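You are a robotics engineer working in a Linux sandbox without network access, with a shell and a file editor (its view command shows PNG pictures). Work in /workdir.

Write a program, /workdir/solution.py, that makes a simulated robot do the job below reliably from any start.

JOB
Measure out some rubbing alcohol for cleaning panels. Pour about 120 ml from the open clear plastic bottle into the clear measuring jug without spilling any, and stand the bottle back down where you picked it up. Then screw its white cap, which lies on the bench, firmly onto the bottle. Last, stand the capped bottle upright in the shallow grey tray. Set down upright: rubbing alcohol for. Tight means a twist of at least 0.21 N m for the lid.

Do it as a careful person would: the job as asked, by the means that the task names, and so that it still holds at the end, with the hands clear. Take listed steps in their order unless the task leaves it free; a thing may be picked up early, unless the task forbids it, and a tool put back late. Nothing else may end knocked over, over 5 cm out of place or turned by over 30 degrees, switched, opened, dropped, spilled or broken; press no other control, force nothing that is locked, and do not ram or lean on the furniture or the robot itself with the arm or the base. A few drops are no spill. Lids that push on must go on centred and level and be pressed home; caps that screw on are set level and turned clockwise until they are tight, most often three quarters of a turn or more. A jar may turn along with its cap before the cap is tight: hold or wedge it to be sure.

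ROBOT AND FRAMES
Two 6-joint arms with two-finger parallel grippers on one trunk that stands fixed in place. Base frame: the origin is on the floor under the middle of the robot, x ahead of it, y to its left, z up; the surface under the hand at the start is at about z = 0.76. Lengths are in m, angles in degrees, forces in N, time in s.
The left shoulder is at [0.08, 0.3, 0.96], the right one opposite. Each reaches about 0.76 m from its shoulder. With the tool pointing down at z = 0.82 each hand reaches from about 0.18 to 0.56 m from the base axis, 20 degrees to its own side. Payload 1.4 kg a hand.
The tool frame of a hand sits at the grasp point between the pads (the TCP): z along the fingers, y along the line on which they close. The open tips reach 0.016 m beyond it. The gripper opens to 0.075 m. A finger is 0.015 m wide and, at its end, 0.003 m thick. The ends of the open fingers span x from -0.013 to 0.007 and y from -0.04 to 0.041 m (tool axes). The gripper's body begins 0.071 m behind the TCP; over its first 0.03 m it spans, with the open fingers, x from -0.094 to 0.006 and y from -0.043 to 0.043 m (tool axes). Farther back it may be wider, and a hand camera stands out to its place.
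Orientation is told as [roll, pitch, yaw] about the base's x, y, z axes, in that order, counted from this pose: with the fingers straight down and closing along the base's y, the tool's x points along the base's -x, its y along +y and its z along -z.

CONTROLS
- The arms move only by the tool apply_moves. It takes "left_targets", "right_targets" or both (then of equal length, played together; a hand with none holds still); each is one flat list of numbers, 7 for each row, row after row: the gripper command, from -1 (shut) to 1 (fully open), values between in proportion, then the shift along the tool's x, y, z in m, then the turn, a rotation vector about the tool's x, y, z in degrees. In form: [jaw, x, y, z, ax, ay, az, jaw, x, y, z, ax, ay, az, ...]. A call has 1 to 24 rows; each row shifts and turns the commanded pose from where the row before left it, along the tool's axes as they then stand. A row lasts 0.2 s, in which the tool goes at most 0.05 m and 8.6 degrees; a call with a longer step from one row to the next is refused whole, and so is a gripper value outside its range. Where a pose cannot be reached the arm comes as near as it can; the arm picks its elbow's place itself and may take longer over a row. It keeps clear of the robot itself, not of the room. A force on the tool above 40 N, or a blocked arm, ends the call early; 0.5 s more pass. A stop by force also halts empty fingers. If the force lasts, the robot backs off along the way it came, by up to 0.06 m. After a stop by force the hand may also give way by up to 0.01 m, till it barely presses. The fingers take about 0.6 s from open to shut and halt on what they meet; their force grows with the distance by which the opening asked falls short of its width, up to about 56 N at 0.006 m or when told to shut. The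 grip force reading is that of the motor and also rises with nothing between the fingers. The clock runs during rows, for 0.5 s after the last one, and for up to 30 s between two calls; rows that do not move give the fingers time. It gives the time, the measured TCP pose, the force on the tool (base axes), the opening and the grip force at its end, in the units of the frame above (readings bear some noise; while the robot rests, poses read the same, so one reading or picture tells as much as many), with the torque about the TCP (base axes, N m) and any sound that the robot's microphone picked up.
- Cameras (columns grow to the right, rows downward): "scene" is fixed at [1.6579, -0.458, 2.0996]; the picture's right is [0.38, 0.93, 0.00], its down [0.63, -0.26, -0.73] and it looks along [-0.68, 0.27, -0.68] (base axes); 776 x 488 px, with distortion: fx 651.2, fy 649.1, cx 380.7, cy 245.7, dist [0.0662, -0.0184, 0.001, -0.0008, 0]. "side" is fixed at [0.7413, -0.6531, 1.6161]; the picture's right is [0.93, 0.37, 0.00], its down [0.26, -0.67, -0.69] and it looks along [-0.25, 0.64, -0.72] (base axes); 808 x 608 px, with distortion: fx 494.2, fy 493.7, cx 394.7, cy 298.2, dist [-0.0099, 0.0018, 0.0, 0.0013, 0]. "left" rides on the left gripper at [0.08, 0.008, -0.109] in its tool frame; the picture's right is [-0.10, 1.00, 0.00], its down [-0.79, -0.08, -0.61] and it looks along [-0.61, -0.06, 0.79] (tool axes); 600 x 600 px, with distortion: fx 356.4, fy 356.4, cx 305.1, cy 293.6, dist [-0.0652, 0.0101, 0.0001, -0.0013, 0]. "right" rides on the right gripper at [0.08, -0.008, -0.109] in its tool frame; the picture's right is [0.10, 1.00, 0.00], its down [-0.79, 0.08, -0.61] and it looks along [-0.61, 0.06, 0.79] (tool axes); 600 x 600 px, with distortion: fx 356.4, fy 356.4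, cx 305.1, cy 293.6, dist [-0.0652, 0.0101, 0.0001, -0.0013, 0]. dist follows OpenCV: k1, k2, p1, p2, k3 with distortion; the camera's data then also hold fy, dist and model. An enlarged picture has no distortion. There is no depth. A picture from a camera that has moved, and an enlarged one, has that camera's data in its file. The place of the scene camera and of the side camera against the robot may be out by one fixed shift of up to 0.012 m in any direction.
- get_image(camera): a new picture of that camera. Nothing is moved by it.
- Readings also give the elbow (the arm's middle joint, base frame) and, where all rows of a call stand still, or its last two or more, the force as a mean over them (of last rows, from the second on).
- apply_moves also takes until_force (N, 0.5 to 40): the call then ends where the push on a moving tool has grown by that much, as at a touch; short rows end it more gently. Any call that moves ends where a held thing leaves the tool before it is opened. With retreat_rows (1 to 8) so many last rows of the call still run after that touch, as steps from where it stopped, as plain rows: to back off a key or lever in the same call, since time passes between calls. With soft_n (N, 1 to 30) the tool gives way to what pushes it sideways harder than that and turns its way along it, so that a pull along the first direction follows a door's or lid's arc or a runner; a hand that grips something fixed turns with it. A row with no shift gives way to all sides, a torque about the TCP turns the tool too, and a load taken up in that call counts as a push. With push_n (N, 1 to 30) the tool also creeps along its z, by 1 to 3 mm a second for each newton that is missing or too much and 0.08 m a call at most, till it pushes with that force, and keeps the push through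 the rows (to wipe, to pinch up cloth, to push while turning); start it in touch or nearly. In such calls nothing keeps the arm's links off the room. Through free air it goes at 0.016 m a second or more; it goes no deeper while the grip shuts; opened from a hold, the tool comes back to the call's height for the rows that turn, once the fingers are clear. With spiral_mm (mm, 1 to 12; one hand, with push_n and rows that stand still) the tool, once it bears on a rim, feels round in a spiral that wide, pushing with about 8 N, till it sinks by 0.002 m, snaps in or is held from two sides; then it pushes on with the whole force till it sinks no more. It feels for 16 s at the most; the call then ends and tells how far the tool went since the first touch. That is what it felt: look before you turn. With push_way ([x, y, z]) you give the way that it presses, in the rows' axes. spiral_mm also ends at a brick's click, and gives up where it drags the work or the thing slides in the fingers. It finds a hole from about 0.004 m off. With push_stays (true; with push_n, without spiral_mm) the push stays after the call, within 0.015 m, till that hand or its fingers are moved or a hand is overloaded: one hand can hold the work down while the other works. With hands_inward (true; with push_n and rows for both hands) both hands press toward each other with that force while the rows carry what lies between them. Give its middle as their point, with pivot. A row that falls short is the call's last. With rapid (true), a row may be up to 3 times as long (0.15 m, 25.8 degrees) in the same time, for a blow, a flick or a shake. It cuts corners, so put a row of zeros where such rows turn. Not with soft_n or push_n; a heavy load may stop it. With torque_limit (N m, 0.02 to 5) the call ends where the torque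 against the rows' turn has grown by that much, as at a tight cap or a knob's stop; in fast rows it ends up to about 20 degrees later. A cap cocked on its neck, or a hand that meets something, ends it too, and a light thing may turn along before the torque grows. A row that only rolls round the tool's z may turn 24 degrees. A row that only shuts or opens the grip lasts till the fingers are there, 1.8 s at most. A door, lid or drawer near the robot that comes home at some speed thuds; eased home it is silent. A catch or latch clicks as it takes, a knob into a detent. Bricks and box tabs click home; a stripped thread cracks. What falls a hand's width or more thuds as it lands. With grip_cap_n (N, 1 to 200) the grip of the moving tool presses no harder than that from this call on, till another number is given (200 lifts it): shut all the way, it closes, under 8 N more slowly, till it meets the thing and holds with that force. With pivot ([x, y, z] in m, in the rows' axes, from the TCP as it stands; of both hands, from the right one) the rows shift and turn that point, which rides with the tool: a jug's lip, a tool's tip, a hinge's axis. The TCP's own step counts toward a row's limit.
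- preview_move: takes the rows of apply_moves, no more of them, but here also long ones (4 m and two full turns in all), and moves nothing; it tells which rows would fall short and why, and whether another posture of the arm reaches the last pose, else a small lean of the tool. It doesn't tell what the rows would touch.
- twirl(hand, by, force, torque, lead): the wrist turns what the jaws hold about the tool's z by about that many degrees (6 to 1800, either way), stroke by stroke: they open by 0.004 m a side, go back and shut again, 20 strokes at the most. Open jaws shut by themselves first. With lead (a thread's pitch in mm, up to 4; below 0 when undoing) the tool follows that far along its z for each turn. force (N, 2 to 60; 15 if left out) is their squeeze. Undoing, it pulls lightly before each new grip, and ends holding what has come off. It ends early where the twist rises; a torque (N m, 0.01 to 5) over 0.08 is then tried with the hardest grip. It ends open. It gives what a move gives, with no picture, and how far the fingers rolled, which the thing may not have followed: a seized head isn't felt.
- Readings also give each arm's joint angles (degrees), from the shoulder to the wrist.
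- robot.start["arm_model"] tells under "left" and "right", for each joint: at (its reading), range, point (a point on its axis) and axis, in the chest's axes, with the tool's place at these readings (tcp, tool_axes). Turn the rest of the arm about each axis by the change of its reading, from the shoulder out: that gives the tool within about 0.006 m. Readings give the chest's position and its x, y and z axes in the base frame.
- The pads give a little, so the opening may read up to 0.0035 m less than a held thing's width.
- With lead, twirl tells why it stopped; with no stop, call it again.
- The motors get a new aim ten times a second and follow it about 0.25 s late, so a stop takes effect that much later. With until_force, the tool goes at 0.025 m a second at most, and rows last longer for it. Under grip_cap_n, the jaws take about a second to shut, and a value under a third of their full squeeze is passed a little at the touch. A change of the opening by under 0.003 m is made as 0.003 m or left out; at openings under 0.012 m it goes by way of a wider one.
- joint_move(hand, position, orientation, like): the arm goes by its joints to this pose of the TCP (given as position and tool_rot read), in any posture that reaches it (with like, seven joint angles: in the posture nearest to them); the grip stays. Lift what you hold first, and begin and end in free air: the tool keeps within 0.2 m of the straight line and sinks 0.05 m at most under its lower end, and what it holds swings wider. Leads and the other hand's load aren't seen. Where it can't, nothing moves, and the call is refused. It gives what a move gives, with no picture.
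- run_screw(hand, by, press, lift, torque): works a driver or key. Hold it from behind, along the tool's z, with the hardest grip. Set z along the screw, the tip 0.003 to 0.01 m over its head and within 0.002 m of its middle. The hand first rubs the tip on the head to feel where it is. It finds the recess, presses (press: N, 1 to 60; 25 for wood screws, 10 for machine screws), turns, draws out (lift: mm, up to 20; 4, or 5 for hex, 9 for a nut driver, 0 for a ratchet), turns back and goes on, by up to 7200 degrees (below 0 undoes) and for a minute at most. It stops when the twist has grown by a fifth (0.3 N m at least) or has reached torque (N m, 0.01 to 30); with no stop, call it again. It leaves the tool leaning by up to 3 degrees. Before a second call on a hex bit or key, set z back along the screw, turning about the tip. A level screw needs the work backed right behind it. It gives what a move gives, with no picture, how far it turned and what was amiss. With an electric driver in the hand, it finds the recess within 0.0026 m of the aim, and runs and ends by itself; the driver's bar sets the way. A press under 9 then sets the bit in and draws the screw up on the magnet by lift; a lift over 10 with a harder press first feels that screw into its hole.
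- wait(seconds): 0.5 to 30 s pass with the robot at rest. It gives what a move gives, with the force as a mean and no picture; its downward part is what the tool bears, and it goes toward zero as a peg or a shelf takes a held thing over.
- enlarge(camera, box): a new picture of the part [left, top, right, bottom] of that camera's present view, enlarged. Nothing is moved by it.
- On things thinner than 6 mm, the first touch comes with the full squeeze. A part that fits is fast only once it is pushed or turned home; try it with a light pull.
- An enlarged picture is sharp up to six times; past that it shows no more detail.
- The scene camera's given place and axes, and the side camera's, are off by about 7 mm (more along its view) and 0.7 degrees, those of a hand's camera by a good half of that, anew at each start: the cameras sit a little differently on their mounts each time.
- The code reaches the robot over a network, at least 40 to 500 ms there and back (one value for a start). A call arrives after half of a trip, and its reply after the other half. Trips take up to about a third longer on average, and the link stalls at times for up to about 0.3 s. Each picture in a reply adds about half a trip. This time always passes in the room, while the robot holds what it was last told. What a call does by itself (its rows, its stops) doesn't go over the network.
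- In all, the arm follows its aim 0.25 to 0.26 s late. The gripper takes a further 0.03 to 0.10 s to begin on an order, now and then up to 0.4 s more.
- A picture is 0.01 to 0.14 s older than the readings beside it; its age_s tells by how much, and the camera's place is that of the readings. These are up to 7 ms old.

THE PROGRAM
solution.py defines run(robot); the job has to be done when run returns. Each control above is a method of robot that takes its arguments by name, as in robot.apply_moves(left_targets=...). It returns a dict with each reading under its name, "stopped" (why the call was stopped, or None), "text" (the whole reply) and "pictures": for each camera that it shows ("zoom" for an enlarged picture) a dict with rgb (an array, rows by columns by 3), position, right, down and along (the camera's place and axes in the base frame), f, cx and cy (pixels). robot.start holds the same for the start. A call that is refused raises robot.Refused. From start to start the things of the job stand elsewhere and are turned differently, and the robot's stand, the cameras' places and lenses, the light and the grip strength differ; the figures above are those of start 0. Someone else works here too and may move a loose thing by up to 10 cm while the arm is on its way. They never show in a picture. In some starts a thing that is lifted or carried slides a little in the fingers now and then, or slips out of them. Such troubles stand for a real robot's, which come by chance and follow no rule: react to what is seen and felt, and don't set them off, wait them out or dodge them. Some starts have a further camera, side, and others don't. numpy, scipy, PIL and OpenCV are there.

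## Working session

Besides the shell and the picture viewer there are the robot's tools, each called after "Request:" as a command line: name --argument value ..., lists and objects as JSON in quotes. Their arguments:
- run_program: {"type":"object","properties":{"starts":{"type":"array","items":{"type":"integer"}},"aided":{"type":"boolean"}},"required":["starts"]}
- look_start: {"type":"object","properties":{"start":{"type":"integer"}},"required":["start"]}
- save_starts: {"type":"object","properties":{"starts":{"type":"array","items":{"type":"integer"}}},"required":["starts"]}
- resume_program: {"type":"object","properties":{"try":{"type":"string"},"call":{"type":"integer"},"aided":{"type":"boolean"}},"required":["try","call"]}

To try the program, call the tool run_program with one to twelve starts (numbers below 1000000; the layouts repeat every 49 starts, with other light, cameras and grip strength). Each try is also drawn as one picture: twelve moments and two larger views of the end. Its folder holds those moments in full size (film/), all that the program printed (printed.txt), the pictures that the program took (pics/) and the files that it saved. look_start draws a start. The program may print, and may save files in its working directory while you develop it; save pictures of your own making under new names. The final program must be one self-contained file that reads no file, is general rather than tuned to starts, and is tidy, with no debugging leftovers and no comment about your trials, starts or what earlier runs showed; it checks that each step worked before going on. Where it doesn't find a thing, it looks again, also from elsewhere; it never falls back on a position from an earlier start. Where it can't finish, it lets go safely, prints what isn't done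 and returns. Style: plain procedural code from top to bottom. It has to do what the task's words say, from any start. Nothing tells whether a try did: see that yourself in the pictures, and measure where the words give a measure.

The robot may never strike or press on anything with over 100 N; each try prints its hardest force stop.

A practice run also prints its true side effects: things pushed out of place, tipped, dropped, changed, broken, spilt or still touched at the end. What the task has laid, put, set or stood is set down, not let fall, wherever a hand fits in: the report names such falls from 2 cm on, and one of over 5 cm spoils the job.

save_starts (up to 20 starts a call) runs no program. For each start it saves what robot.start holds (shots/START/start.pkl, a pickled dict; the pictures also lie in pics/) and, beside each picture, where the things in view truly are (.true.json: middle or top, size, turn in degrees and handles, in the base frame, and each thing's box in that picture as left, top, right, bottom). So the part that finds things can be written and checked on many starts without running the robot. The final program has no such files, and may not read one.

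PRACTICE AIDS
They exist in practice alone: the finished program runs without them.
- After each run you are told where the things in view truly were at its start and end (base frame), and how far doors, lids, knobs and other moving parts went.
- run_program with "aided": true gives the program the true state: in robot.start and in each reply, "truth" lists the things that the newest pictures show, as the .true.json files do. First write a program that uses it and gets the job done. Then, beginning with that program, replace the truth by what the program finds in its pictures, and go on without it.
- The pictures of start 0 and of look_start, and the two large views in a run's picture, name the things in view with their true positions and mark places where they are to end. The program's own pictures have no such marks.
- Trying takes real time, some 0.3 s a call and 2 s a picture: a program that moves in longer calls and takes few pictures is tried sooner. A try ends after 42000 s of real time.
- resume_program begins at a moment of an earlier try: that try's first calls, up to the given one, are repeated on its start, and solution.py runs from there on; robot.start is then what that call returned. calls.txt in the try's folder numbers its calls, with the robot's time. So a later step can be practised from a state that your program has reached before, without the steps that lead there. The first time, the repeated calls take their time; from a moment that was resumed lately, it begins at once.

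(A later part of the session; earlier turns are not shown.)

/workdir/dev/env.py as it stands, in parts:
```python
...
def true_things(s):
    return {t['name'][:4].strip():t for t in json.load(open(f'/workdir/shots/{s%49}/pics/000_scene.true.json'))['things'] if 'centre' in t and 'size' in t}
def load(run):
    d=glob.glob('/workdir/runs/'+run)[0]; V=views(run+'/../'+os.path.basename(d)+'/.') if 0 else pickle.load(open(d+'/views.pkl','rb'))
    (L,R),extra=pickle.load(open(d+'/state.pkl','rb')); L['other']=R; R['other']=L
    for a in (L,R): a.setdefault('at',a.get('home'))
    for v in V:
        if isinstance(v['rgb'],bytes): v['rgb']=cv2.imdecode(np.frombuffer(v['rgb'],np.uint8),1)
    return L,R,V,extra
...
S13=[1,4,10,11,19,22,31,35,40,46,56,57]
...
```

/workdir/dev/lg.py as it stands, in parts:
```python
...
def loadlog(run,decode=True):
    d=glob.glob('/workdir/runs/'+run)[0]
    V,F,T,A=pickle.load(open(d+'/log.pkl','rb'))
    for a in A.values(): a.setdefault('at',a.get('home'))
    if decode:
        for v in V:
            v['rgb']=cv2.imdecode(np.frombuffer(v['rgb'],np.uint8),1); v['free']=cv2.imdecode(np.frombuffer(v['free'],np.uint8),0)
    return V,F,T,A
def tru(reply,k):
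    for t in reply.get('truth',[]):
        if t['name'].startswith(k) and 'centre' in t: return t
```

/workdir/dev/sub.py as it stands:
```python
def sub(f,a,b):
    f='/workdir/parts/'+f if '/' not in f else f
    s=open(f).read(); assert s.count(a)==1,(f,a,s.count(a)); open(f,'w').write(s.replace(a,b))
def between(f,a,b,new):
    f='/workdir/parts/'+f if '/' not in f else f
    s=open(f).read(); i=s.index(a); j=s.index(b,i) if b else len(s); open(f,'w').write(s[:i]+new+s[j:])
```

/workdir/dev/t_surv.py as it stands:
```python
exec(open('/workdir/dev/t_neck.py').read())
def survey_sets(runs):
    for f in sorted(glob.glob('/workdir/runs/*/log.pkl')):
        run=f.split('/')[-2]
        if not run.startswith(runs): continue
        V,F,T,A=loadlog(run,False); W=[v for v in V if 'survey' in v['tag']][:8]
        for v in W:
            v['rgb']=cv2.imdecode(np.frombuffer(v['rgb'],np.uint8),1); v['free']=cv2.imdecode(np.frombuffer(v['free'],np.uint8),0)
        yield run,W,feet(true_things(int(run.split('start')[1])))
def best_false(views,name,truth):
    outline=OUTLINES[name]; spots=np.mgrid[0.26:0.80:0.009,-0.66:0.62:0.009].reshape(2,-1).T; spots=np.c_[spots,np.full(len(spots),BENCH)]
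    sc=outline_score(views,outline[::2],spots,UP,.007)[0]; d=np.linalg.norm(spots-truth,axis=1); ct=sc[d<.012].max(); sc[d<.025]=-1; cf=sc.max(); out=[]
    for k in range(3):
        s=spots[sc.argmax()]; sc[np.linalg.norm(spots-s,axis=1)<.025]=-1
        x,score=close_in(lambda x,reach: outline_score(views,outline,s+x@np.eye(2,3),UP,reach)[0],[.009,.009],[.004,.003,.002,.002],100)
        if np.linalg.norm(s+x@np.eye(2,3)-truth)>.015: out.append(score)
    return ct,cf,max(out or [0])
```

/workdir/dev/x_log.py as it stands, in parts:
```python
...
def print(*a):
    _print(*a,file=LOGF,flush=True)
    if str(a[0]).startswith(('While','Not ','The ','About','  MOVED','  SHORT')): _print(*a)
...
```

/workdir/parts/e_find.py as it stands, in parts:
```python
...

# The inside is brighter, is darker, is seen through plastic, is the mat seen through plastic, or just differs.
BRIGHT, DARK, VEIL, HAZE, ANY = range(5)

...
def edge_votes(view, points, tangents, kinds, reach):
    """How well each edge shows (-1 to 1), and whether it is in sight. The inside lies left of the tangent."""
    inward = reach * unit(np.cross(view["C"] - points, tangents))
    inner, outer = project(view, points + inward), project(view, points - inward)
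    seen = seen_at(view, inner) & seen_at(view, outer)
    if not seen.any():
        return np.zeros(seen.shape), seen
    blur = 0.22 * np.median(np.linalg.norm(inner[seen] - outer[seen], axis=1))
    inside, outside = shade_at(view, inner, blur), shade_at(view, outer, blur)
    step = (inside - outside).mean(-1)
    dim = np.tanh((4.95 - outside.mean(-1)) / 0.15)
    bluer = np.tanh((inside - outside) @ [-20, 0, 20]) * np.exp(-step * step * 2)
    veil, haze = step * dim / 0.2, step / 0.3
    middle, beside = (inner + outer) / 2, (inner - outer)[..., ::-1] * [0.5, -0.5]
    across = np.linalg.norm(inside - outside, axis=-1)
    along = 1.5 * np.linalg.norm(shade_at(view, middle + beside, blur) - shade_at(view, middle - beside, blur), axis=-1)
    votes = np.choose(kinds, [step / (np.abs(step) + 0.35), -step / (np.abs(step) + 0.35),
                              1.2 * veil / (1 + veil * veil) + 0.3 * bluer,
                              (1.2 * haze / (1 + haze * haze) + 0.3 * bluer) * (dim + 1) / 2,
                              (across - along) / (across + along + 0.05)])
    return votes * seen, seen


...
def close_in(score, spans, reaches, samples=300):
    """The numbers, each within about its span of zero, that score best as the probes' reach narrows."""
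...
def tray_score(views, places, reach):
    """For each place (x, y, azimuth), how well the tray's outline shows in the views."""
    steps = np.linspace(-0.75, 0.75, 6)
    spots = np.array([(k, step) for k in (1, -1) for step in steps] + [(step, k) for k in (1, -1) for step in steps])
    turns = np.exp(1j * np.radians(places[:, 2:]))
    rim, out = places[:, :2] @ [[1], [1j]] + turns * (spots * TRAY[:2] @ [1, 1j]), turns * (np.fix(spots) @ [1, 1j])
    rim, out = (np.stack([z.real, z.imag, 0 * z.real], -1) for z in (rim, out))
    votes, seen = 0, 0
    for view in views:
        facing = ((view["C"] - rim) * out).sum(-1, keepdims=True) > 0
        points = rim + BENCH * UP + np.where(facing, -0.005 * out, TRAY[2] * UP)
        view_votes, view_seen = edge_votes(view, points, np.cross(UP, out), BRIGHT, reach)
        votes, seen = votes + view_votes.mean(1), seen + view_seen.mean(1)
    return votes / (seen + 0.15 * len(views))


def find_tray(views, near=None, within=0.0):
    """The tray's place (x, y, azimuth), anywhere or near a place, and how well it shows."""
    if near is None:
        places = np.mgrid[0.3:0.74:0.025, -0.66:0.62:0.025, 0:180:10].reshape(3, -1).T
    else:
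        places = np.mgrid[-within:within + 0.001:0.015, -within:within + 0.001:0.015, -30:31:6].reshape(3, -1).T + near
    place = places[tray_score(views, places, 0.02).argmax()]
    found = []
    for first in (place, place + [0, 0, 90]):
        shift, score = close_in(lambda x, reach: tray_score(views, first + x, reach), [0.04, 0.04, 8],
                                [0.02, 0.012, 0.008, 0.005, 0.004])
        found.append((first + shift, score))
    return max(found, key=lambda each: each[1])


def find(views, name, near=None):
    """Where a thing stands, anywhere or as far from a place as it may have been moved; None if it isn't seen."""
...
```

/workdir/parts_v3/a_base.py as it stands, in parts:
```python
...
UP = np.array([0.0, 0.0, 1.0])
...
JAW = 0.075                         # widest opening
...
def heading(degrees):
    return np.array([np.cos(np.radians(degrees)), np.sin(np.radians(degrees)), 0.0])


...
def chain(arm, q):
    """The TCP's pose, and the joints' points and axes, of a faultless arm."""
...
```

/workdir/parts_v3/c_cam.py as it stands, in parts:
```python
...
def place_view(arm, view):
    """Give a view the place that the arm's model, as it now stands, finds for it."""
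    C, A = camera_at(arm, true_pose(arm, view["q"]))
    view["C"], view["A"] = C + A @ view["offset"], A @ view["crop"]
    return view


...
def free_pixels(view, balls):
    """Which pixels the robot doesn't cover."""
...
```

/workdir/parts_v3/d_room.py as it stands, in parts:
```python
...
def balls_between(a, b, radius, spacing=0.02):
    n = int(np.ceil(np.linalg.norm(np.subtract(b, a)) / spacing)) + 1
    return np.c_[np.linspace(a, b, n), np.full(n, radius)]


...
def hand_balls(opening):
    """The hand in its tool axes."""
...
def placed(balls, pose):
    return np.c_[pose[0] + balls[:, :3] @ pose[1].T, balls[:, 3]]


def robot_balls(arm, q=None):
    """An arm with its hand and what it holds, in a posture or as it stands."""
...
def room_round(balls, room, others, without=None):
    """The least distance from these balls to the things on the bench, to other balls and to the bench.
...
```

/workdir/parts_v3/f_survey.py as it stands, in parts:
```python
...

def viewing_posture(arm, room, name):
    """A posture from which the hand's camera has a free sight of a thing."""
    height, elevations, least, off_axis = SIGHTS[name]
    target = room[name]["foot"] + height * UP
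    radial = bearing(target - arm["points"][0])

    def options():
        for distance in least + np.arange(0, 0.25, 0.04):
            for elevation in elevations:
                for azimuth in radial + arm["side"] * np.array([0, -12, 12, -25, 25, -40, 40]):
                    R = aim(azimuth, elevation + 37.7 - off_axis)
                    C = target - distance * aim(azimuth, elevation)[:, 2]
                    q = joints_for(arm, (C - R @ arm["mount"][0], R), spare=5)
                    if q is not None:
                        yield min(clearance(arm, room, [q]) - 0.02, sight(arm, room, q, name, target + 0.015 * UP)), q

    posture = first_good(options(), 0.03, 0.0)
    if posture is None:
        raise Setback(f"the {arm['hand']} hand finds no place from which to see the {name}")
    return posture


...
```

```bash
cd /workdir; cat dev/x_log.py dev/x_dry.py dev/lg.py dev/show.sh dev/sub.py dev/t_tray.py dev/env.py dev/fits.py dev/trace.py; ls runs; pgrep -af "while true"; df -h /workdir | tail -1
```

```text
# ---- dev logging
import pickle, sys, time
cv2.setNumThreads(1)
np.set_printoptions(precision=4,suppress=True,linewidth=220)
_print=print; LOGF=open('log.txt','w')
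def print(*a):
    _print(*a,file=LOGF,flush=True)
    if str(a[0]).startswith(('While','Not ','The ','About','  MOVED','  SHORT')): _print(*a)
VIEWS=[]; FITS=[]; ARMS={}; TRACE=[]; T0=time.time()
def tr(arm):
    return {t['name'][:3]:t for t in arm['reply'].get('truth',[]) if 'centre' in t and t['name'][:4] in ('rubb','lid','meas','tray')}
def brief(arm):
    T=tr(arm); return ' '.join('%s%s/%s/%d'%(k[0].upper(),np.array(T[k]['centre']),T[k]['tilt'],T[k]['yaw']) for k in ('rub','lid') if k in T)
def stack(n=5):
    f=sys._getframe(2); o=[]
    while f and len(o)<n:
        nm=f.f_code.co_name
        if nm in('run','_run','carry_out'): break
        if not nm.startswith('<') and nm not in('look_closely','wrapped','jug_view'): o.append(nm)
        f=f.f_back
    return o
_look=look
def look(arm,box=None):
    v=_look(arm,box); ARMS[arm['hand']]=arm
    v['tag']='<'.join(stack(4)); v['truth']=tr(arm); v['pose']=pose_now(arm); v['i']=len(VIEWS); v['held']=arm['held'] and dict(arm['held']); VIEWS.append(v)
    for o in VIEWS[:-15]: o.pop('shades',0)
    return v
_fit=fit_outline
def fit_outline(view,name,foot,axis,spans,reaches):
    r=_fit(view,name,foot,axis,spans,reaches)
    FITS.append(dict(i=view['i'],name=name,foot=foot,axis=axis,spans=spans,reaches=reaches,out=r))
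    print('  fit',view['i'],name,view['tag'],ARMS[view['hand']]['reply']['t'],'d',((r[0]-foot)*1000).round(1),'lean %.1f'%angle_between(r[1],axis),'sc %.2f'%r[2]); return r
_find=find
def find(views,name,near=None):
    r=_find(views,name,near); T=tr(ARMS[views[-1]['hand']]); k={'bottle':'rub','cap':'lid','jug':'mea','tray':'tra'}[name]
    e=''
    if r and k in T:
        c=np.array(T[k]['centre'])-(.014*heading(T[k]['yaw']) if k=='mea' else 0); e='err %s'%((r['foot']-c)[:2]*1000).round()
    print('  find',name,len(views),r and r['foot'],e,'moved %.0f'%(1000*np.linalg.norm(r['foot']-near['foot'])) if r and near else ''); return r
_take=take_reply; LAST={}
def take_reply(arm,reply):
    arm['reply']=reply; T=tr(arm); ARMS[arm['hand']]=arm
    TRACE.append((reply['t'],arm['hand'],stack(4),{k:v for k,v in reply.items() if k not in('pictures','text')},arm['sent'].copy(),{a['hand']:(pose_now({**a,'reply':reply}),a['held'] and a['held']['name']) for a in (arm,arm['other'])}))
    if reply['stopped']: print('  STOP',reply['t'],stack(4),reply['stopped'])
    if 'short' in reply['text']: print('  SHORT',reply['t'],stack(4),[l for l in reply['text'].split(chr(10)) if 'short' in l][0][:200])
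    for k in reply:
        if 'sound' in k or 'hear' in k: print('  SOUND',reply['t'],reply[k])
    holding={a['held']['name'][:3].replace('bot','rub').replace('cap','lid'):a for a in (arm,arm['other']) if a['held'] and 'foot' in a['held']}
    for k,t in T.items():
        c=np.array(t['centre'])
        if k in holding:
            p,R=pose_now({**holding[k],'reply':reply}); c=R.T@(c-p); key=k+holding[k]['hand']
            for o in [o for o in LAST if o.startswith(k) and o!=key]: del LAST[o]
            if key in LAST and np.linalg.norm(c-LAST[key])>.004: print('  SLID',reply['t'],k,((c-LAST[key])*1000).round(),stack(4))
            LAST[key]=c
        else:
            for o in [o for o in LAST if o.startswith(k) and o!=k]: del LAST[o]
            if k in LAST and np.linalg.norm(c-LAST[k])>.004 and not (k=='lid' and c[2]>.85): print('  MOVED',reply['t'],k,((c-LAST[k])*1000).round(),t['tilt'],stack(5))
            LAST[k]=c
    return _take(arm,reply)
def logged(name,show=lambda a,r:''):
    f=globals()[name]
    def wrapped(*a,**k):
        r=f(*a,**k); arm=a[0] if isinstance(a[0],dict) else a[0][0]; h=arm['hand']; rp=arm['reply']
        print(name,h[0],'t',rp['t'],'(%d)'%(time.time()-T0),show(a,r),brief(arm),'gap',gap(arm),rp[h+'_finger_force']); return r
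    globals()[name]=wrapped
for n in ('take_hold','pick_up','set_down','back_out','tighten','pour','regroup','stand_easy','stand_in_tray'): logged(n)
logged('seat_cap',lambda a,r:str(r))
logged('unload',lambda a,r:'foot %s'%held_place(a[0])[0])
logged('plan_capping',lambda a,r:'%s first %s %s az %s'%(r[0]['hand'],*r[1:]))
logged('bring_over',lambda a,r:'%s az %.0f'%r)
logged('set_jaw',lambda a,r:'%.3f p %s'%(a[1],pose_now(a[0])[0]))
logged('swivel',lambda a,r:'%.0f az %.0f stop %s tq %s %s'%(a[1],hand_azimuth(a[0]),r,a[0]['reply'][a[0]['hand']+'_torque'][2],a[0]['reply'][a[0]['other']['hand']+'_torque'][2]))
logged('see_cap',lambda a,r:'off %.1f h %.1f lean %.1f'%(np.linalg.norm(r[2])*1000,r[3]*1000,angle_between(r[1],held_place(a[0]['other'])[1])))
logged('tilt_bottle',lambda a,r:'%.1f -> %.1f'%(a[3],angle_between(held_place(a[0])[1],UP)))
_laj=look_at_jug
def look_at_jug(w,g):
    r=_laj(w,g); print('  jug',VIEWS[-1]['i'],'%.0f'%r); VIEWS[-1]['gauge']=g; return r
_run=run
def run(robot):
    try: _run(robot)
    except Exception as e:
        import traceback; traceback.print_exc(file=LOGF); LOGF.flush(); _print('CRASH',repr(e),[f.name for f in traceback.extract_tb(e.__traceback__)])
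    finally:
        for v in VIEWS:
            v.pop('shades',0); v['rgb']=cv2.imencode('.jpg',v['rgb'],[1,97])[1].tobytes(); v['free']=cv2.imencode('.png',v['free'])[1].tobytes()
        pickle.dump((VIEWS,FITS,TRACE,{h:{k:v for k,v in a.items() if k not in('robot','other','reply')} for h,a in ARMS.items()}),open('log.pkl','wb'))
DRY=[0]
def let_flow(arm,jug,way,tilt,volume):
    tilt_bottle(arm,jug,way,66,16); DRY[0]=120; return 66
_wet=look_at_jug
def look_at_jug(w,g): return _wet(w,g)*0+DRY[0]
exec(open('/workdir/dev/env.py').read())
def loadlog(run,decode=True):
    d=glob.glob('/workdir/runs/'+run)[0]
    V,F,T,A=pickle.load(open(d+'/log.pkl','rb'))
    for a in A.values(): a.setdefault('at',a.get('home'))
    if decode:
        for v in V:
            v['rgb']=cv2.imdecode(np.frombuffer(v['rgb'],np.uint8),1); v['free']=cv2.imdecode(np.frombuffer(v['free'],np.uint8),0)
    return V,F,T,A
def tru(reply,k):
    for t in reply.get('truth',[]):
        if t['name'].startswith(k) and 'centre' in t: return t
#!/bin/bash
# show.sh run from to : compact log between sim times
cd /workdir; python3 - "$@" <<'P'
import sys,re,glob
run,a,b=sys.argv[1],float(sys.argv[2]),float(sys.argv[3]); t=0
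skip=sys.argv[4].split(',') if len(sys.argv)>4 else []
for l in open(glob.glob('runs/'+run)[0]+'/log.txt'):
    m=re.search(r' t ([\d.]+) ',l) or re.search(r'(?:STOP|SLID|MOVED|SHORT|SOUND) ([\d.]+)',l) or re.search(r' ([\d.]+) d \[',l)
    if m: t=float(m.group(1))
    if a<=t<=b and not any(l.strip().startswith(s) for s in skip):
        l=re.sub(r'(?<![\d])0\.(?=\d)','.',re.sub(r' \(\d+\)','',l.rstrip())); l=re.sub(r' +',' ',l).replace('[ ','[').replace(' ]',']').replace('see_near<','').replace("'command', 'play', ",'').replace('<screw_cap','').replace("'",'').replace(' gap','')
        print(l[:170])
P
def sub(f,a,b):
    f='/workdir/parts/'+f if '/' not in f else f
    s=open(f).read(); assert s.count(a)==1,(f,a,s.count(a)); open(f,'w').write(s.replace(a,b))
def between(f,a,b,new):
    f='/workdir/parts/'+f if '/' not in f else f
    s=open(f).read(); i=s.index(a); j=s.index(b,i) if b else len(s); open(f,'w').write(s[:i]+new+s[j:])
exec(open('/workdir/dev/lg.py').read())
def box(p,z): 
    R=turn(UP,p[2]); return np.array([[p[0],p[1],BENCH+z]])+np.array([[a*TRAY[0],b*TRAY[1],0] for a,b in((1,1),(1,-1),(-1,-1),(-1,1),(1,1))])@R.T
def dense(P): return np.vstack([np.linspace(a,b,12) for a,b in zip(P,P[1:])])
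if __name__=='__main__':
  ims=[]
  for r in sys.argv[1:]:
    V,F,T,A=loadlog(r)
    t=[tru(x[3],'tray for finished work') for x in T]; t=[x for x in t if x][-1]; tp=np.r_[t['centre'][:2],t['yaw']]
    for v in V:
        if 'stand_in_tray' in v['tag'] and 'look_up' not in v['tag'] and 'still_there' in v['tag']:
            p,s=find_tray([v],tp,.12)
            im=bgr(v,.8); im[v['free']==0]=im[v['free']==0]*[1,.6,.6]
            draw(im,project(v,dense(box(tp,.035))),(0,255,0)); draw(im,project(v,dense(box(p,.035))),(0,0,255))
            im=im[::-1,::-1].copy(); cv2.putText(im,'%d %.2f true %.2f'%(v['i'],s,tray_score([v],tp[None],.004)[0]),(5,20),0,.7,(0,255,255),2); ims.append(im)
  tile(ims,4,size=450)
import sys,glob,pickle,json,time,os
for f in sorted(glob.glob('/workdir/parts/*.py')): exec(compile(open(f).read(),f,'exec'))
np.set_printoptions(precision=4,suppress=True,linewidth=200)
def views(run):
    V=pickle.load(open(glob.glob('/workdir/runs/'+run+'*')[0]+'/views.pkl','rb'))
    for v in V:
        if isinstance(v['rgb'],bytes): v['rgb']=cv2.imdecode(np.frombuffer(v['rgb'],np.uint8),1)
    return V
def draw(im,uv,col,sc=1):
    if np.abs(uv).max()<4000: cv2.polylines(im,[np.round(((uv+.5)*sc-.5)*16).astype(np.int32)],False,col,1,cv2.LINE_AA,4)
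def dots(im,uv,col,sc=1,r=1):
    for u in np.reshape(uv,(-1,2)):
        if np.abs(u).max()<4000: cv2.circle(im,tuple(np.round(((u+.5)*sc-.5)*16).astype(int)),r*16,col,-1,cv2.LINE_AA,4)
def circ(c,r,n=64):
    t=np.linspace(0,2*np.pi,n)
    return np.c_[c[0]+r*np.cos(t),c[1]+r*np.sin(t),np.full(n,c[2])]
def bgr(v,gamma=1): return (255*(v['rgb'][:,:,::-1]/255.)**gamma).astype(np.uint8).copy()
def tile(ims,cols,name='v/a.png',size=None):
    if size: ims=[cv2.resize(i,None,fx=size/i.shape[1],fy=size/i.shape[1],interpolation=cv2.INTER_AREA) for i in ims]
    H=max(i.shape[0] for i in ims);W=max(i.shape[1] for i in ims)
    o=np.zeros((H*((len(ims)+cols-1)//cols),W*cols,3),np.uint8)
    for k,i in enumerate(ims): o[(k//cols)*H:(k//cols)*H+i.shape[0],(k%cols)*W:(k%cols)*W+i.shape[1]]=i if i.ndim==3 else i[...,None]
    cv2.imwrite(name,o)
class Rb: pass
def fake(s):
    rb=Rb(); rb.start=pickle.load(open(f'/workdir/shots/{s}/start.pkl','rb'))
    L,R=make_arm(rb,'left'),make_arm(rb,'right'); L['other']=R; R['other']=L
    return L,R
def true_things(s):
    return {t['name'][:4].strip():t for t in json.load(open(f'/workdir/shots/{s%49}/pics/000_scene.true.json'))['things'] if 'centre' in t and 'size' in t}
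def load(run):
    d=glob.glob('/workdir/runs/'+run)[0]; V=views(run+'/../'+os.path.basename(d)+'/.') if 0 else pickle.load(open(d+'/views.pkl','rb'))
    (L,R),extra=pickle.load(open(d+'/state.pkl','rb')); L['other']=R; R['other']=L
    for a in (L,R): a.setdefault('at',a.get('home'))
    for v in V:
        if isinstance(v['rgb'],bytes): v['rgb']=cv2.imdecode(np.frombuffer(v['rgb'],np.uint8),1)
    return L,R,V,extra
def feet(T):
    f=lambda n:np.r_[T[n]['centre'][:2],BENCH]
    return {'bottle':f('rubb'),'cap':f('lid'),'jug':f('meas')-.014*heading(T['meas']['yaw']),'tray':f('tray')}
S13=[1,4,10,11,19,22,31,35,40,46,56,57]
def show_outline(im,v,outline,base,axis=UP,col=(0,255,0),sc=1):
    dots(im,project(v,outline_edges(v,outline,base[None],axis[None])[0][0]),col,sc)
# fits.py run i1 i2 ... : draw the fits of these views
exec(open('/workdir/dev/lg.py').read())
V,F,T,A=loadlog(sys.argv[1]); ims=[]
for i in map(int,sys.argv[2:]):
    v=V[i]; im=bgr(v,.8)
    for f in F:
        if f['i']==i: show_outline(im,v,OUTLINES[f['name']],f['out'][0],f['out'][1],(0,0,255) if f['name']=='neck' else (0,200,0))
    im=cv2.resize(im,(500,500),interpolation=cv2.INTER_AREA)[::-1,::-1].copy(); cv2.putText(im,str(i),(5,20),0,.7,(0,255,255),2); ims.append(im)
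tile(ims,3)
# trace.py run from to
exec(open('/workdir/dev/lg.py').read())
import re
V,F,T,A=loadlog(sys.argv[1],False)
for t,h,st,r,sent,poses in T:
    if float(sys.argv[2])<=t<=float(sys.argv[3]):
        p,R=poses[h][0]; b=tru(r,'rub'); l=tru(r,'lid')
        print(re.sub(r' +',' ',' '.join(map(str,(t,h[0],'<'.join(s for s in st if s not in('command','play')),p.round(3),'az %.0f pitch %.0f'%(bearing(R[:,2]),np.degrees(np.arcsin(-R[2,2]))),r[h+'_finger_gap'],r[h+'_finger_force'],b and (b['centre'],b['tilt'],b['yaw']),l and len(sys.argv)>4 and (l['centre'],l['tilt']))))))
004_start0
005_start0
005_start3
006_start0
007_start0
008_start2
009_start0
010_start0
011_start7
012_start0
013_start1
013_start10
013_start11
013_start19
013_start22
013_start31
013_start35
013_start4
013_start40
013_start46
013_start56
013_start57
014_start1
014_start11
014_start35
014_start40
015_start0
015_start1
015_start22
016_start0
017_start0
017_start1
017_start22
018_start0
018_start1
019_start100
019_start105
019_start108
019_start109
019_start113
019_start116
019_start117
019_start120
019_start132
019_start133
019_start138
019_start144
021_start0
022_start105
022_start109
022_start113
022_start117
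023_start0
024_start105
024_start109
024_start113
024_start117
025_start158
025_start169
025_start187
025_start193
/dev/vda        252G  5.0G   77G   7% /
```

```bash
cd /workdir; kill 30175; cp -r parts parts_v4; python3 dev/t_tray.py 025_start187 025_start193 025_start169 025_start158 024_start105 024_start109 024_start113 024_start117
```

```text
(no output)
```

View /workdir/v/a.png

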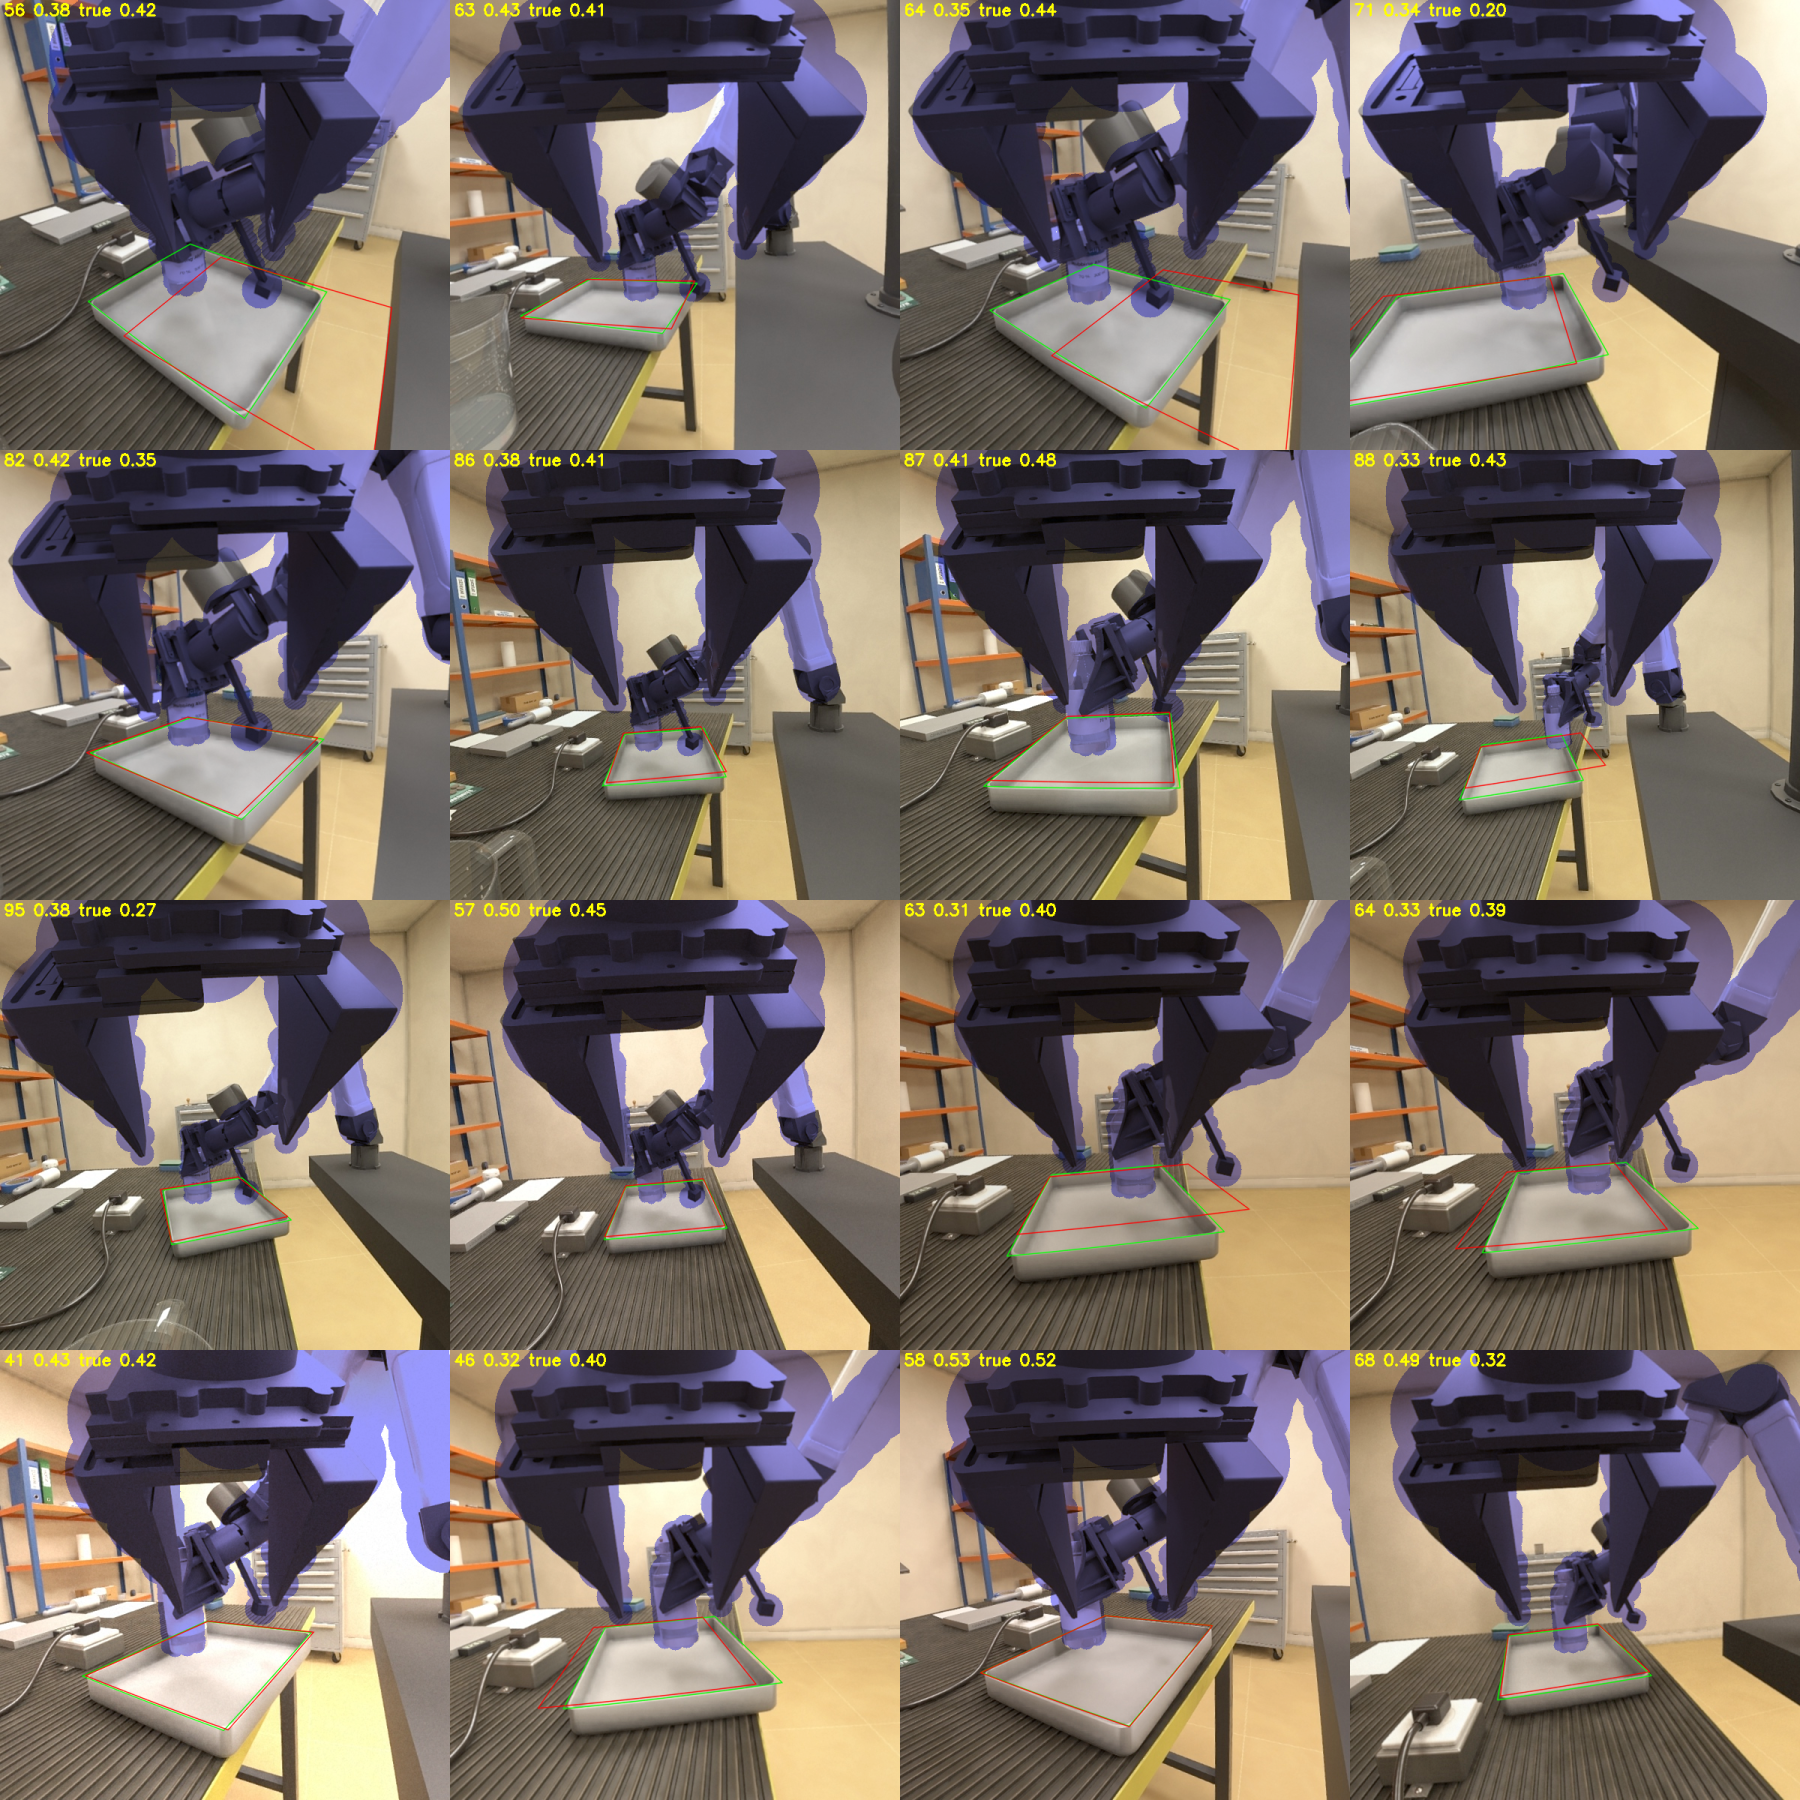

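```bash
cd /workdir; cat > /tmp/e.py <<'E'
exec(open('/workdir/dev/sub.py').read())
sub('e_find.py','''# The inside is brighter, is darker, is seen through plastic, is the mat seen through plastic, or just differs.
BRIGHT, DARK, VEIL, HAZE, ANY = range(5)''','''# The inside is brighter, is darker, is seen through plastic, is the mat seen through plastic, is a light
# grey against the dark mat or the yellow floor, or just differs.
BRIGHT, DARK, VEIL, HAZE, GREY, ANY = range(6)''')
sub('e_find.py','''    veil, haze = step * dim / 0.2, step / 0.3
''','''    veil, haze, grey = step * dim / 0.2, step / 0.3, (inside - outside) @ [-1.5, 0, 2.5]
''')
sub('e_find.py','''(dim + 1) / 2,
                              (across''','''(dim + 1) / 2,
                              grey / (np.abs(grey) + 0.35), (across''')
sub('e_find.py','np.cross(UP, out), BRIGHT, reach','np.cross(UP, out), GREY, reach')
between('e_find.py','''    place = places[tray_score(views, places, 0.02).argmax()]''','''def find(views''','''    place = places[tray_score(views, places, 0.02).argmax()]
    found = []
    for first, span in ((place, 1), (place + [0, 0, 90], 1)) if near is None else ((place, 1), (near, 1), (near, 0.2)):
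        shift, score = close_in(lambda x, reach: tray_score(views, first + x, reach), span * np.array([0.04, 0.04, 8]),
                                [0.02, 0.012, 0.008, 0.005, 0.004])
        found.append((first + shift, score))
    return max(found, key=lambda each: each[1])


''')
E
python3 /tmp/e.py
cat > dev/t_tray2.py <<'E'
exec(open('/workdir/dev/lg.py').read())
rng=np.random.default_rng(1)
for r in sys.argv[1:]:
    V,F,T,A=loadlog(r)
    t=[tru(x[3],'tray for finished work') for x in T]; t=[x for x in t if x][-1]; tp=np.r_[t['centre'][:2],t['yaw']]
    sv=[v for v in V if 'survey' in v['tag']][:8]
    p,s=find_tray(sv); print(r,'survey',((p-tp)[:2]*1000).round(),'%.0f'%((p[2]-tp[2]+90)%180-90),'%.2f'%s)
    for v in V:
        if 'stand_in_tray' in v['tag'] and 'look_up' not in v['tag'] and 'still_there' in v['tag']:
            o=[]
            for d in (0,.05,.1,.1):
                p,s=find_tray([v],tp+np.r_[d*heading(rng.uniform(0,360))[:2],rng.uniform(-200,200)*d],.12)
                o.append('%3.0f/%.2f'%(1000*np.linalg.norm((p-tp)[:2]),s))
            print('   ',v['i'],*o)
E
time python3 dev/t_tray2.py 025_start187 025_start193 025_start169 025_start158 024_start105 024_start109 024_start113 024_start117
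```

```text
025_start187 survey [ 1. -2.] 1 0.49
    56   3/0.61   3/0.61   3/0.61   2/0.61
    63   0/0.58   4/0.57   1/0.58   2/0.58
    64   2/0.60   2/0.60   2/0.60   2/0.60
    71   2/0.56   1/0.56   5/0.54   5/0.55
    82   0/0.58   1/0.58   1/0.58   0/0.58
025_start193 survey [ 3. -4.] 1 0.48
    86   6/0.62   5/0.62   6/0.62   8/0.61
    87   2/0.60   2/0.62   3/0.61   2/0.57
    88   1/0.59   1/0.59   0/0.59   3/0.58
    95   9/0.57   8/0.57  10/0.57  10/0.57
025_start169 survey [ 2. -1.] 0 0.48
    57   9/0.59   7/0.59   6/0.59   9/0.59
025_start158 survey [2. 0.] 1 0.55
    63   6/0.61   4/0.61   8/0.60   7/0.59
    64   7/0.59   4/0.60   5/0.59   6/0.57
024_start105 survey [ 3. -1.] 1 0.48
    41   1/0.59   4/0.60   4/0.60   3/0.59
024_start109 survey [1. 1.] 0 0.54
    46   4/0.59   2/0.59   1/0.58   7/0.57
024_start113 survey [-1. -2.] -0 0.52
    58   3/0.62   4/0.62   2/0.61   2/0.62
024_start117 survey [ 3. -1.] 1 0.37
    68  12/0.54  12/0.54  12/0.53  12/0.54
real	0m29.403s
user	0m34.530s
sys	0m0.814s
```

```bash
cd /workdir; cat dev/t_surv2.py; cat > dev/t_tray3.py <<'E'
exec(open('/workdir/dev/lg.py').read())
for s in S13:
    L,R,V,extra=load('013_start%d'%s)
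    t=true_things(s)['tray']; tp=np.r_[t['centre'][:2],t['yaw']]
    sv=[v for v in V if v['tag']=='cal'][:8]
    for v in sv:
        a={'left':L,'right':R}[v['hand']]
        v.setdefault('offset',np.zeros(3)); v.setdefault('crop',np.eye(3))
        place_view(a,v)
        if 'free' not in v: v['free']=free_pixels(v,robot_balls({**a,'held':None,'reply':{a['hand']+'_finger_gap':.075}},v['q']))
    p,sc=find_tray(sv); 
    o=[find_tray(sv,tp+[a,b,0],.05)[1] for a,b in((.1,.45),(.0,.6),(.25,.1))]
    print(s,((p-tp)[:2]*1000).round(),'%.0f'%((p[2]-tp[2]+90)%180-90),'%.2f'%sc,np.round(o,2))
for r in ['019_start109','019_start113','019_start116','019_start105','019_start117','022_start105','022_start117','018_start0','018_start1']:
    try: V,F,T,A=loadlog(r)
    except Exception as e: print(r,e); continue
    t=[tru(x[3],'tray for finished work') for x in T]; t=[x for x in t if x][0]; tp=np.r_[t['centre'][:2],t['yaw']]
    sv=[v for v in V if 'survey' in v['tag']][:8]
    p,sc=find_tray(sv); o=[find_tray(sv,tp+[a,b,0],.05)[1] for a,b in((.1,.45),(.0,.6),(.25,.1))]
    print(r,((p-tp)[:2]*1000).round(),'%.0f'%((p[2]-tp[2]+90)%180-90),'%.2f'%sc,np.round(o,2))
E
python3 dev/t_tray3.py
```

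```text
exec(open('/workdir/dev/t_surv.py').read())
for run,W,Tr in survey_sets(tuple(sys.argv[1].split(','))):
    o=[]
    for name in POSTS:
        if name=='tray': pl,s=find_tray(W); f=np.r_[pl[:2],BENCH]
        else: f,s=find_standing(W,name)
        o.append('%s %.2f %.0f'%(name,s,1000*np.linalg.norm(f-Tr[name])))
    print(run,len(W),' | '.join(o),flush=True)
1 [-2. -2.] 0 0.51 [0.16 0.13 0.25]
4 [ 1. -2.] -0 0.40 [0.12 0.1  0.15]
10 [ 3. -3.] 1 0.48 [0.12 0.18 0.12]
11 [2. 0.] 1 0.54 [0.23 0.19 0.19]
19 [ 2. -7.] -1 0.36 [0.14 0.13 0.23]
22 [ 2. -1.] 0 0.51 [0.13 0.15 0.18]
31 [ 2. -2.] 0 0.52 [0.15 0.16 0.1 ]
35 [-1. -4.] 1 0.42 [0.19 0.17 0.14]
40 [-1. -1.] 1 0.49 [0.22 0.16 0.15]
46 [ 1. -3.] 1 0.50 [0.18 0.17 0.2 ]
56 [ 2. -0.] -0 0.49 [0.18 0.11 0.21]
57 [1. 1.] 1 0.51 [0.14 0.14 0.13]
019_start109 [-0. -1.] 1 0.56 [0.25 0.24 0.4 ]
019_start113 [ 4. -1.] -0 0.51 [0.22 0.16 0.15]
019_start116 [ 3. -3.] 1 0.44 [0.14 0.16 0.14]
019_start105 [Errno 2] No such file or directory: '/workdir/runs/019_start105/log.pkl'
019_start117 [Errno 2] No such file or directory: '/workdir/runs/019_start117/log.pkl'
022_start105 [ 3. -1.] -0 0.48 [0.18 0.13 0.18]
022_start117 [5. 0.] 0 0.35 [0.16 0.12 0.29]
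018_start0 [ 0. -0.] -0 0.55 [0.19 0.17 0.16]
018_start1 [-2. -2.] 0 0.51 [0.15 0.14 0.23]
```

```bash
cd /workdir; cat > /tmp/q.py <<'E'
exec(open('/workdir/dev/lg.py').read())
for r in ['025_start187','025_start193','025_start169','025_start158','024_start105','024_start109','024_start113','024_start117']:
    V,F,T,A=loadlog(r,False)
    for v in V:
        if 'still_there' in v['tag'] and v['C'][0]<.22: print(r,v['hand'][0],v['tag'].split('<')[2],v['q'].round(),v['C'].round(2),v['pose'][0].round(2))
E
python3 /tmp/q.py; grep -n "While" runs/025_start187/log.txt
```

```text
025_start187 l stand_in_tray [51.  5. 93. 58. 87. -1.] [0.21 0.11 1.07] [0.27 0.01 1.01]
025_start187 l stand_in_tray [ -5. -38. 131.  78.  45. -71.] [0.16 0.35 1.01] [0.19 0.22 0.99]
025_start187 l stand_in_tray [ 50. -11. 121.  35.  87.  -0.] [0.18 0.14 1.01] [0.25 0.04 0.98]
025_start187 l stand_in_tray [ 50. -22. 140.  21.  86.  -1.] [0.16 0.17 0.96] [0.23 0.06 0.94]
025_start193 l stand_in_tray [ 10. -32. 118.  65.  52. -51.] [0.2  0.32 1.06] [0.25 0.19 1.04]
025_start193 l stand_in_tray [ 61.  -6. 127.  12.  91.   0.] [0.18 0.09 0.96] [ 0.25 -0.02  0.94]
025_start193 l stand_in_tray [  7. -34. 116.  77.  47. -64.] [0.19 0.33 1.06] [0.22 0.2  1.05]
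025_start169 r bring_to_jug [ 96. -71. 131.  68. 118.  26.] [ 0.06 -0.3   1.03] [ 0.12 -0.18  1.04]
025_start169 l look_up [-17. -22. 125.  72.  46. -80.] [0.21 0.4  1.01] [0.26 0.28 0.98]
024_start105 l stand_in_tray [ 63.  -2. 125.  10.  93.   1.] [0.19 0.09 0.96] [ 0.25 -0.04  0.94]
024_start113 l stand_in_tray [ 53. -15. 136.  16.  92.   1.] [0.18 0.15 0.96] [0.25 0.04 0.94]
024_start117 r look_up [  2. -33. 104.  80.  72. -31.] [ 0.13 -0.35  1.14] [ 0.23 -0.27  1.09]
161:While standing the bottle in the tray: the left arm does not get where it is sent.
188:While standing the bottle in the tray: the left arm does not get where it is sent.
210:While standing the bottle in the tray: the tray is not where it was.
```

```bash
cd /workdir; cat > /tmp/q.py <<'E'
exec(open('/workdir/dev/lg.py').read())
def selfc(a,q):
    p,R,pts,ax=chain(a,q); h=placed(hand_balls(.075),(p,R))
    base=balls_between(pts[0]*[1,1,0]+[0,0,.85],pts[1],.05); up=balls_between(pts[1],pts[2],.042)
    return [round(float((cdist(h[:,:3],o[:,:3])-o[:,3]-h[:,3:]).min()),3) for o in (base,up)]
V,F,T,A=loadlog('025_start187',False)
for i,(t,h,st,r,sent,poses) in enumerate(T):
    if 'body' in str(r) or st[:1]==['stand_easy']: print(t,h,st,sent.round(),selfc(A[h],sent))
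for r in ['025_start187','025_start193','025_start169','025_start158','024_start105','024_start109','024_start113','024_start117']:
    V,F,T,A=loadlog(r,False)
    print(r,min((selfc(A[h],sent),sent.round().tolist(),st[-2:]) for t,h,st,_,sent,_ in T))
E
python3 /tmp/q.py; grep -n -i -B1 -A3 "body" runs/025_start187/calls.txt | cut -c1-400 | head -20
```

```text
385.2 left ['command', 'play', 'go', 'stand_in_tray'] [ 54. -61. 144.  55.  84.  -4.] [-0.028, -0.031]
386.0 left ['stand_easy', 'command', 'play', 'go'] [ 42. -52. 135.  59.  81. -10.] [0.002, -0.004]
471.9 left ['command', 'play', 'go', 'stand_in_tray'] [ 54. -66. 140.  65.  81.  -7.] [-0.002, -0.028]
472.7 left ['stand_easy', 'command', 'play', 'go'] [ 45. -59. 134.  67.  78. -12.] [0.015, -0.009]
025_start187 ([-0.028, -0.031], [54.0, -61.0, 144.0, 55.0, 84.0, -4.0], ['go', 'stand_in_tray'])
025_start193 ([0.091, 0.093], [6.0, -33.0, 115.0, 79.0, 46.0, -68.0], ['go', 'stand_in_tray'])
025_start169 ([0.014, 0.005], [98.0, -72.0, 132.0, 68.0, 119.0, 27.0], ['go', 'bring_to_jug'])
025_start158 ([0.16, 0.118], [-19.0, -15.0, 94.0, 73.0, 73.0, -36.0], ['go', 'rest'])
024_start105 ([0.14, 0.144], [47.0, 4.0, 153.0, -28.0, 140.0, 30.0], ['back_out', 'let_go'])
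024_start109 ([0.16, 0.119], [-19.0, -15.0, 95.0, 72.0, 73.0, -36.0], ['go', 'rest'])
024_start113 ([0.087, 0.095], [52.0, -15.0, 137.0, 15.0, 92.0, 1.0], ['go', 'stand_in_tray'])
024_start117 ([0.08, 0.088], [2.0, -25.0, 131.0, 40.0, 61.0, -39.0], ['go', 'look_up'])
```

```bash
cd /workdir; cat > /tmp/e.py <<'E'
exec(open('/workdir/dev/sub.py').read())
sub('f_survey.py','''def viewing_posture(''','''def off_shoulder(arm, q):
    """The distance of the hand from its own shoulder and upper arm."""
    p, R, points, _ = chain(arm, q)
    own = np.vstack([balls_between(points[1] - 0.11 * UP, points[1], 0.05), balls_between(points[1], points[2], 0.042)])
    return room_round(placed(hand_balls(JAW), (p, R)), {}, own)


def viewing_posture(''')
sub('f_survey.py','if q is not None:\n                        yield min(clearance','if q is not None and off_shoulder(arm, q) > 0.03:\n                        yield min(clearance')
E
python3 /tmp/e.py
sed -n 148,160p runs/025_start193/calls.txt | cut -c1-160; bash dev/show.sh 025_start193 205 262 fit | head -50
```

```text
148 211.4 s get_image
149 212.8 s apply_moves
150 213.5 s apply_moves
151 214.2 s apply_moves
152 216.6 s apply_moves
153 216.7 s enlarge
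154 218.3 s apply_moves
155 219.0 s apply_moves
156 219.1 s enlarge
157 220.9 s apply_moves
158 221.7 s apply_moves
159 222.4 s apply_moves
160 222.5 s enlarge
set_jaw r t 216.6 .000 p [.5351 .0954 .8402] R[.536 .1 .839]/0/-86 L[.531 .101 .964]/1/-90 .0592 24.8
take_hold r t 216.6 R[.536 .1 .839]/0/-86 L[.531 .101 .964]/1/-90 .0592 24.8
see_cap l t 219.0 off 3.3 h 174.2 lean .1 R[.536 .1 .839]/0/-86 L[.533 .102 .942]/0/-90 .0307 21.6
see_cap l t 222.4 off 1.8 h 159.0 lean .6 R[.536 .1 .839]/0/-86 L[.536 .103 .927]/1/-89 .0307 20.4
see_cap l t 225.6 off .4 h 158.8 lean .2 R[.536 .1 .839]/0/-86 L[.535 .101 .927]/0/-89 .0307 20.7
see_cap l t 231.9 off 6.0 h 158.2 lean 2.2 R[.536 .1 .839]/0/-86 L[.54 .098 .927]/2/-89 .0307 21.0
see_cap l t 239.5 off 7.6 h 158.3 lean 2.7 R[.536 .1 .839]/0/-86 L[.542 .098 .927]/2/-90 .0307 20.8
seat_cap l t 242.6 False R[.536 .1 .839]/0/-86 L[.534 .1 .938]/1/-90 .0307 21.2
see_cap l t 245.1 off 3.5 h 175.2 lean .5 R[.536 .101 .839]/0/-86 L[.538 .099 .943]/1/-89 .0307 20.9
see_cap l t 248.6 off 4.1 h 162.5 lean .2 R[.536 .101 .839]/0/-86 L[.539 .099 .931]/1/-89 .0307 21.0
see_cap l t 251.8 off 2.7 h 159.1 lean .7 R[.536 .101 .839]/0/-86 L[.537 .099 .927]/1/-89 .0307 20.3
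see_cap l t 257.2 off 6.0 h 158.1 lean 1.7 R[.536 .101 .839]/0/-86 L[.54 .098 .926]/1/-90 .0307 21.3
```

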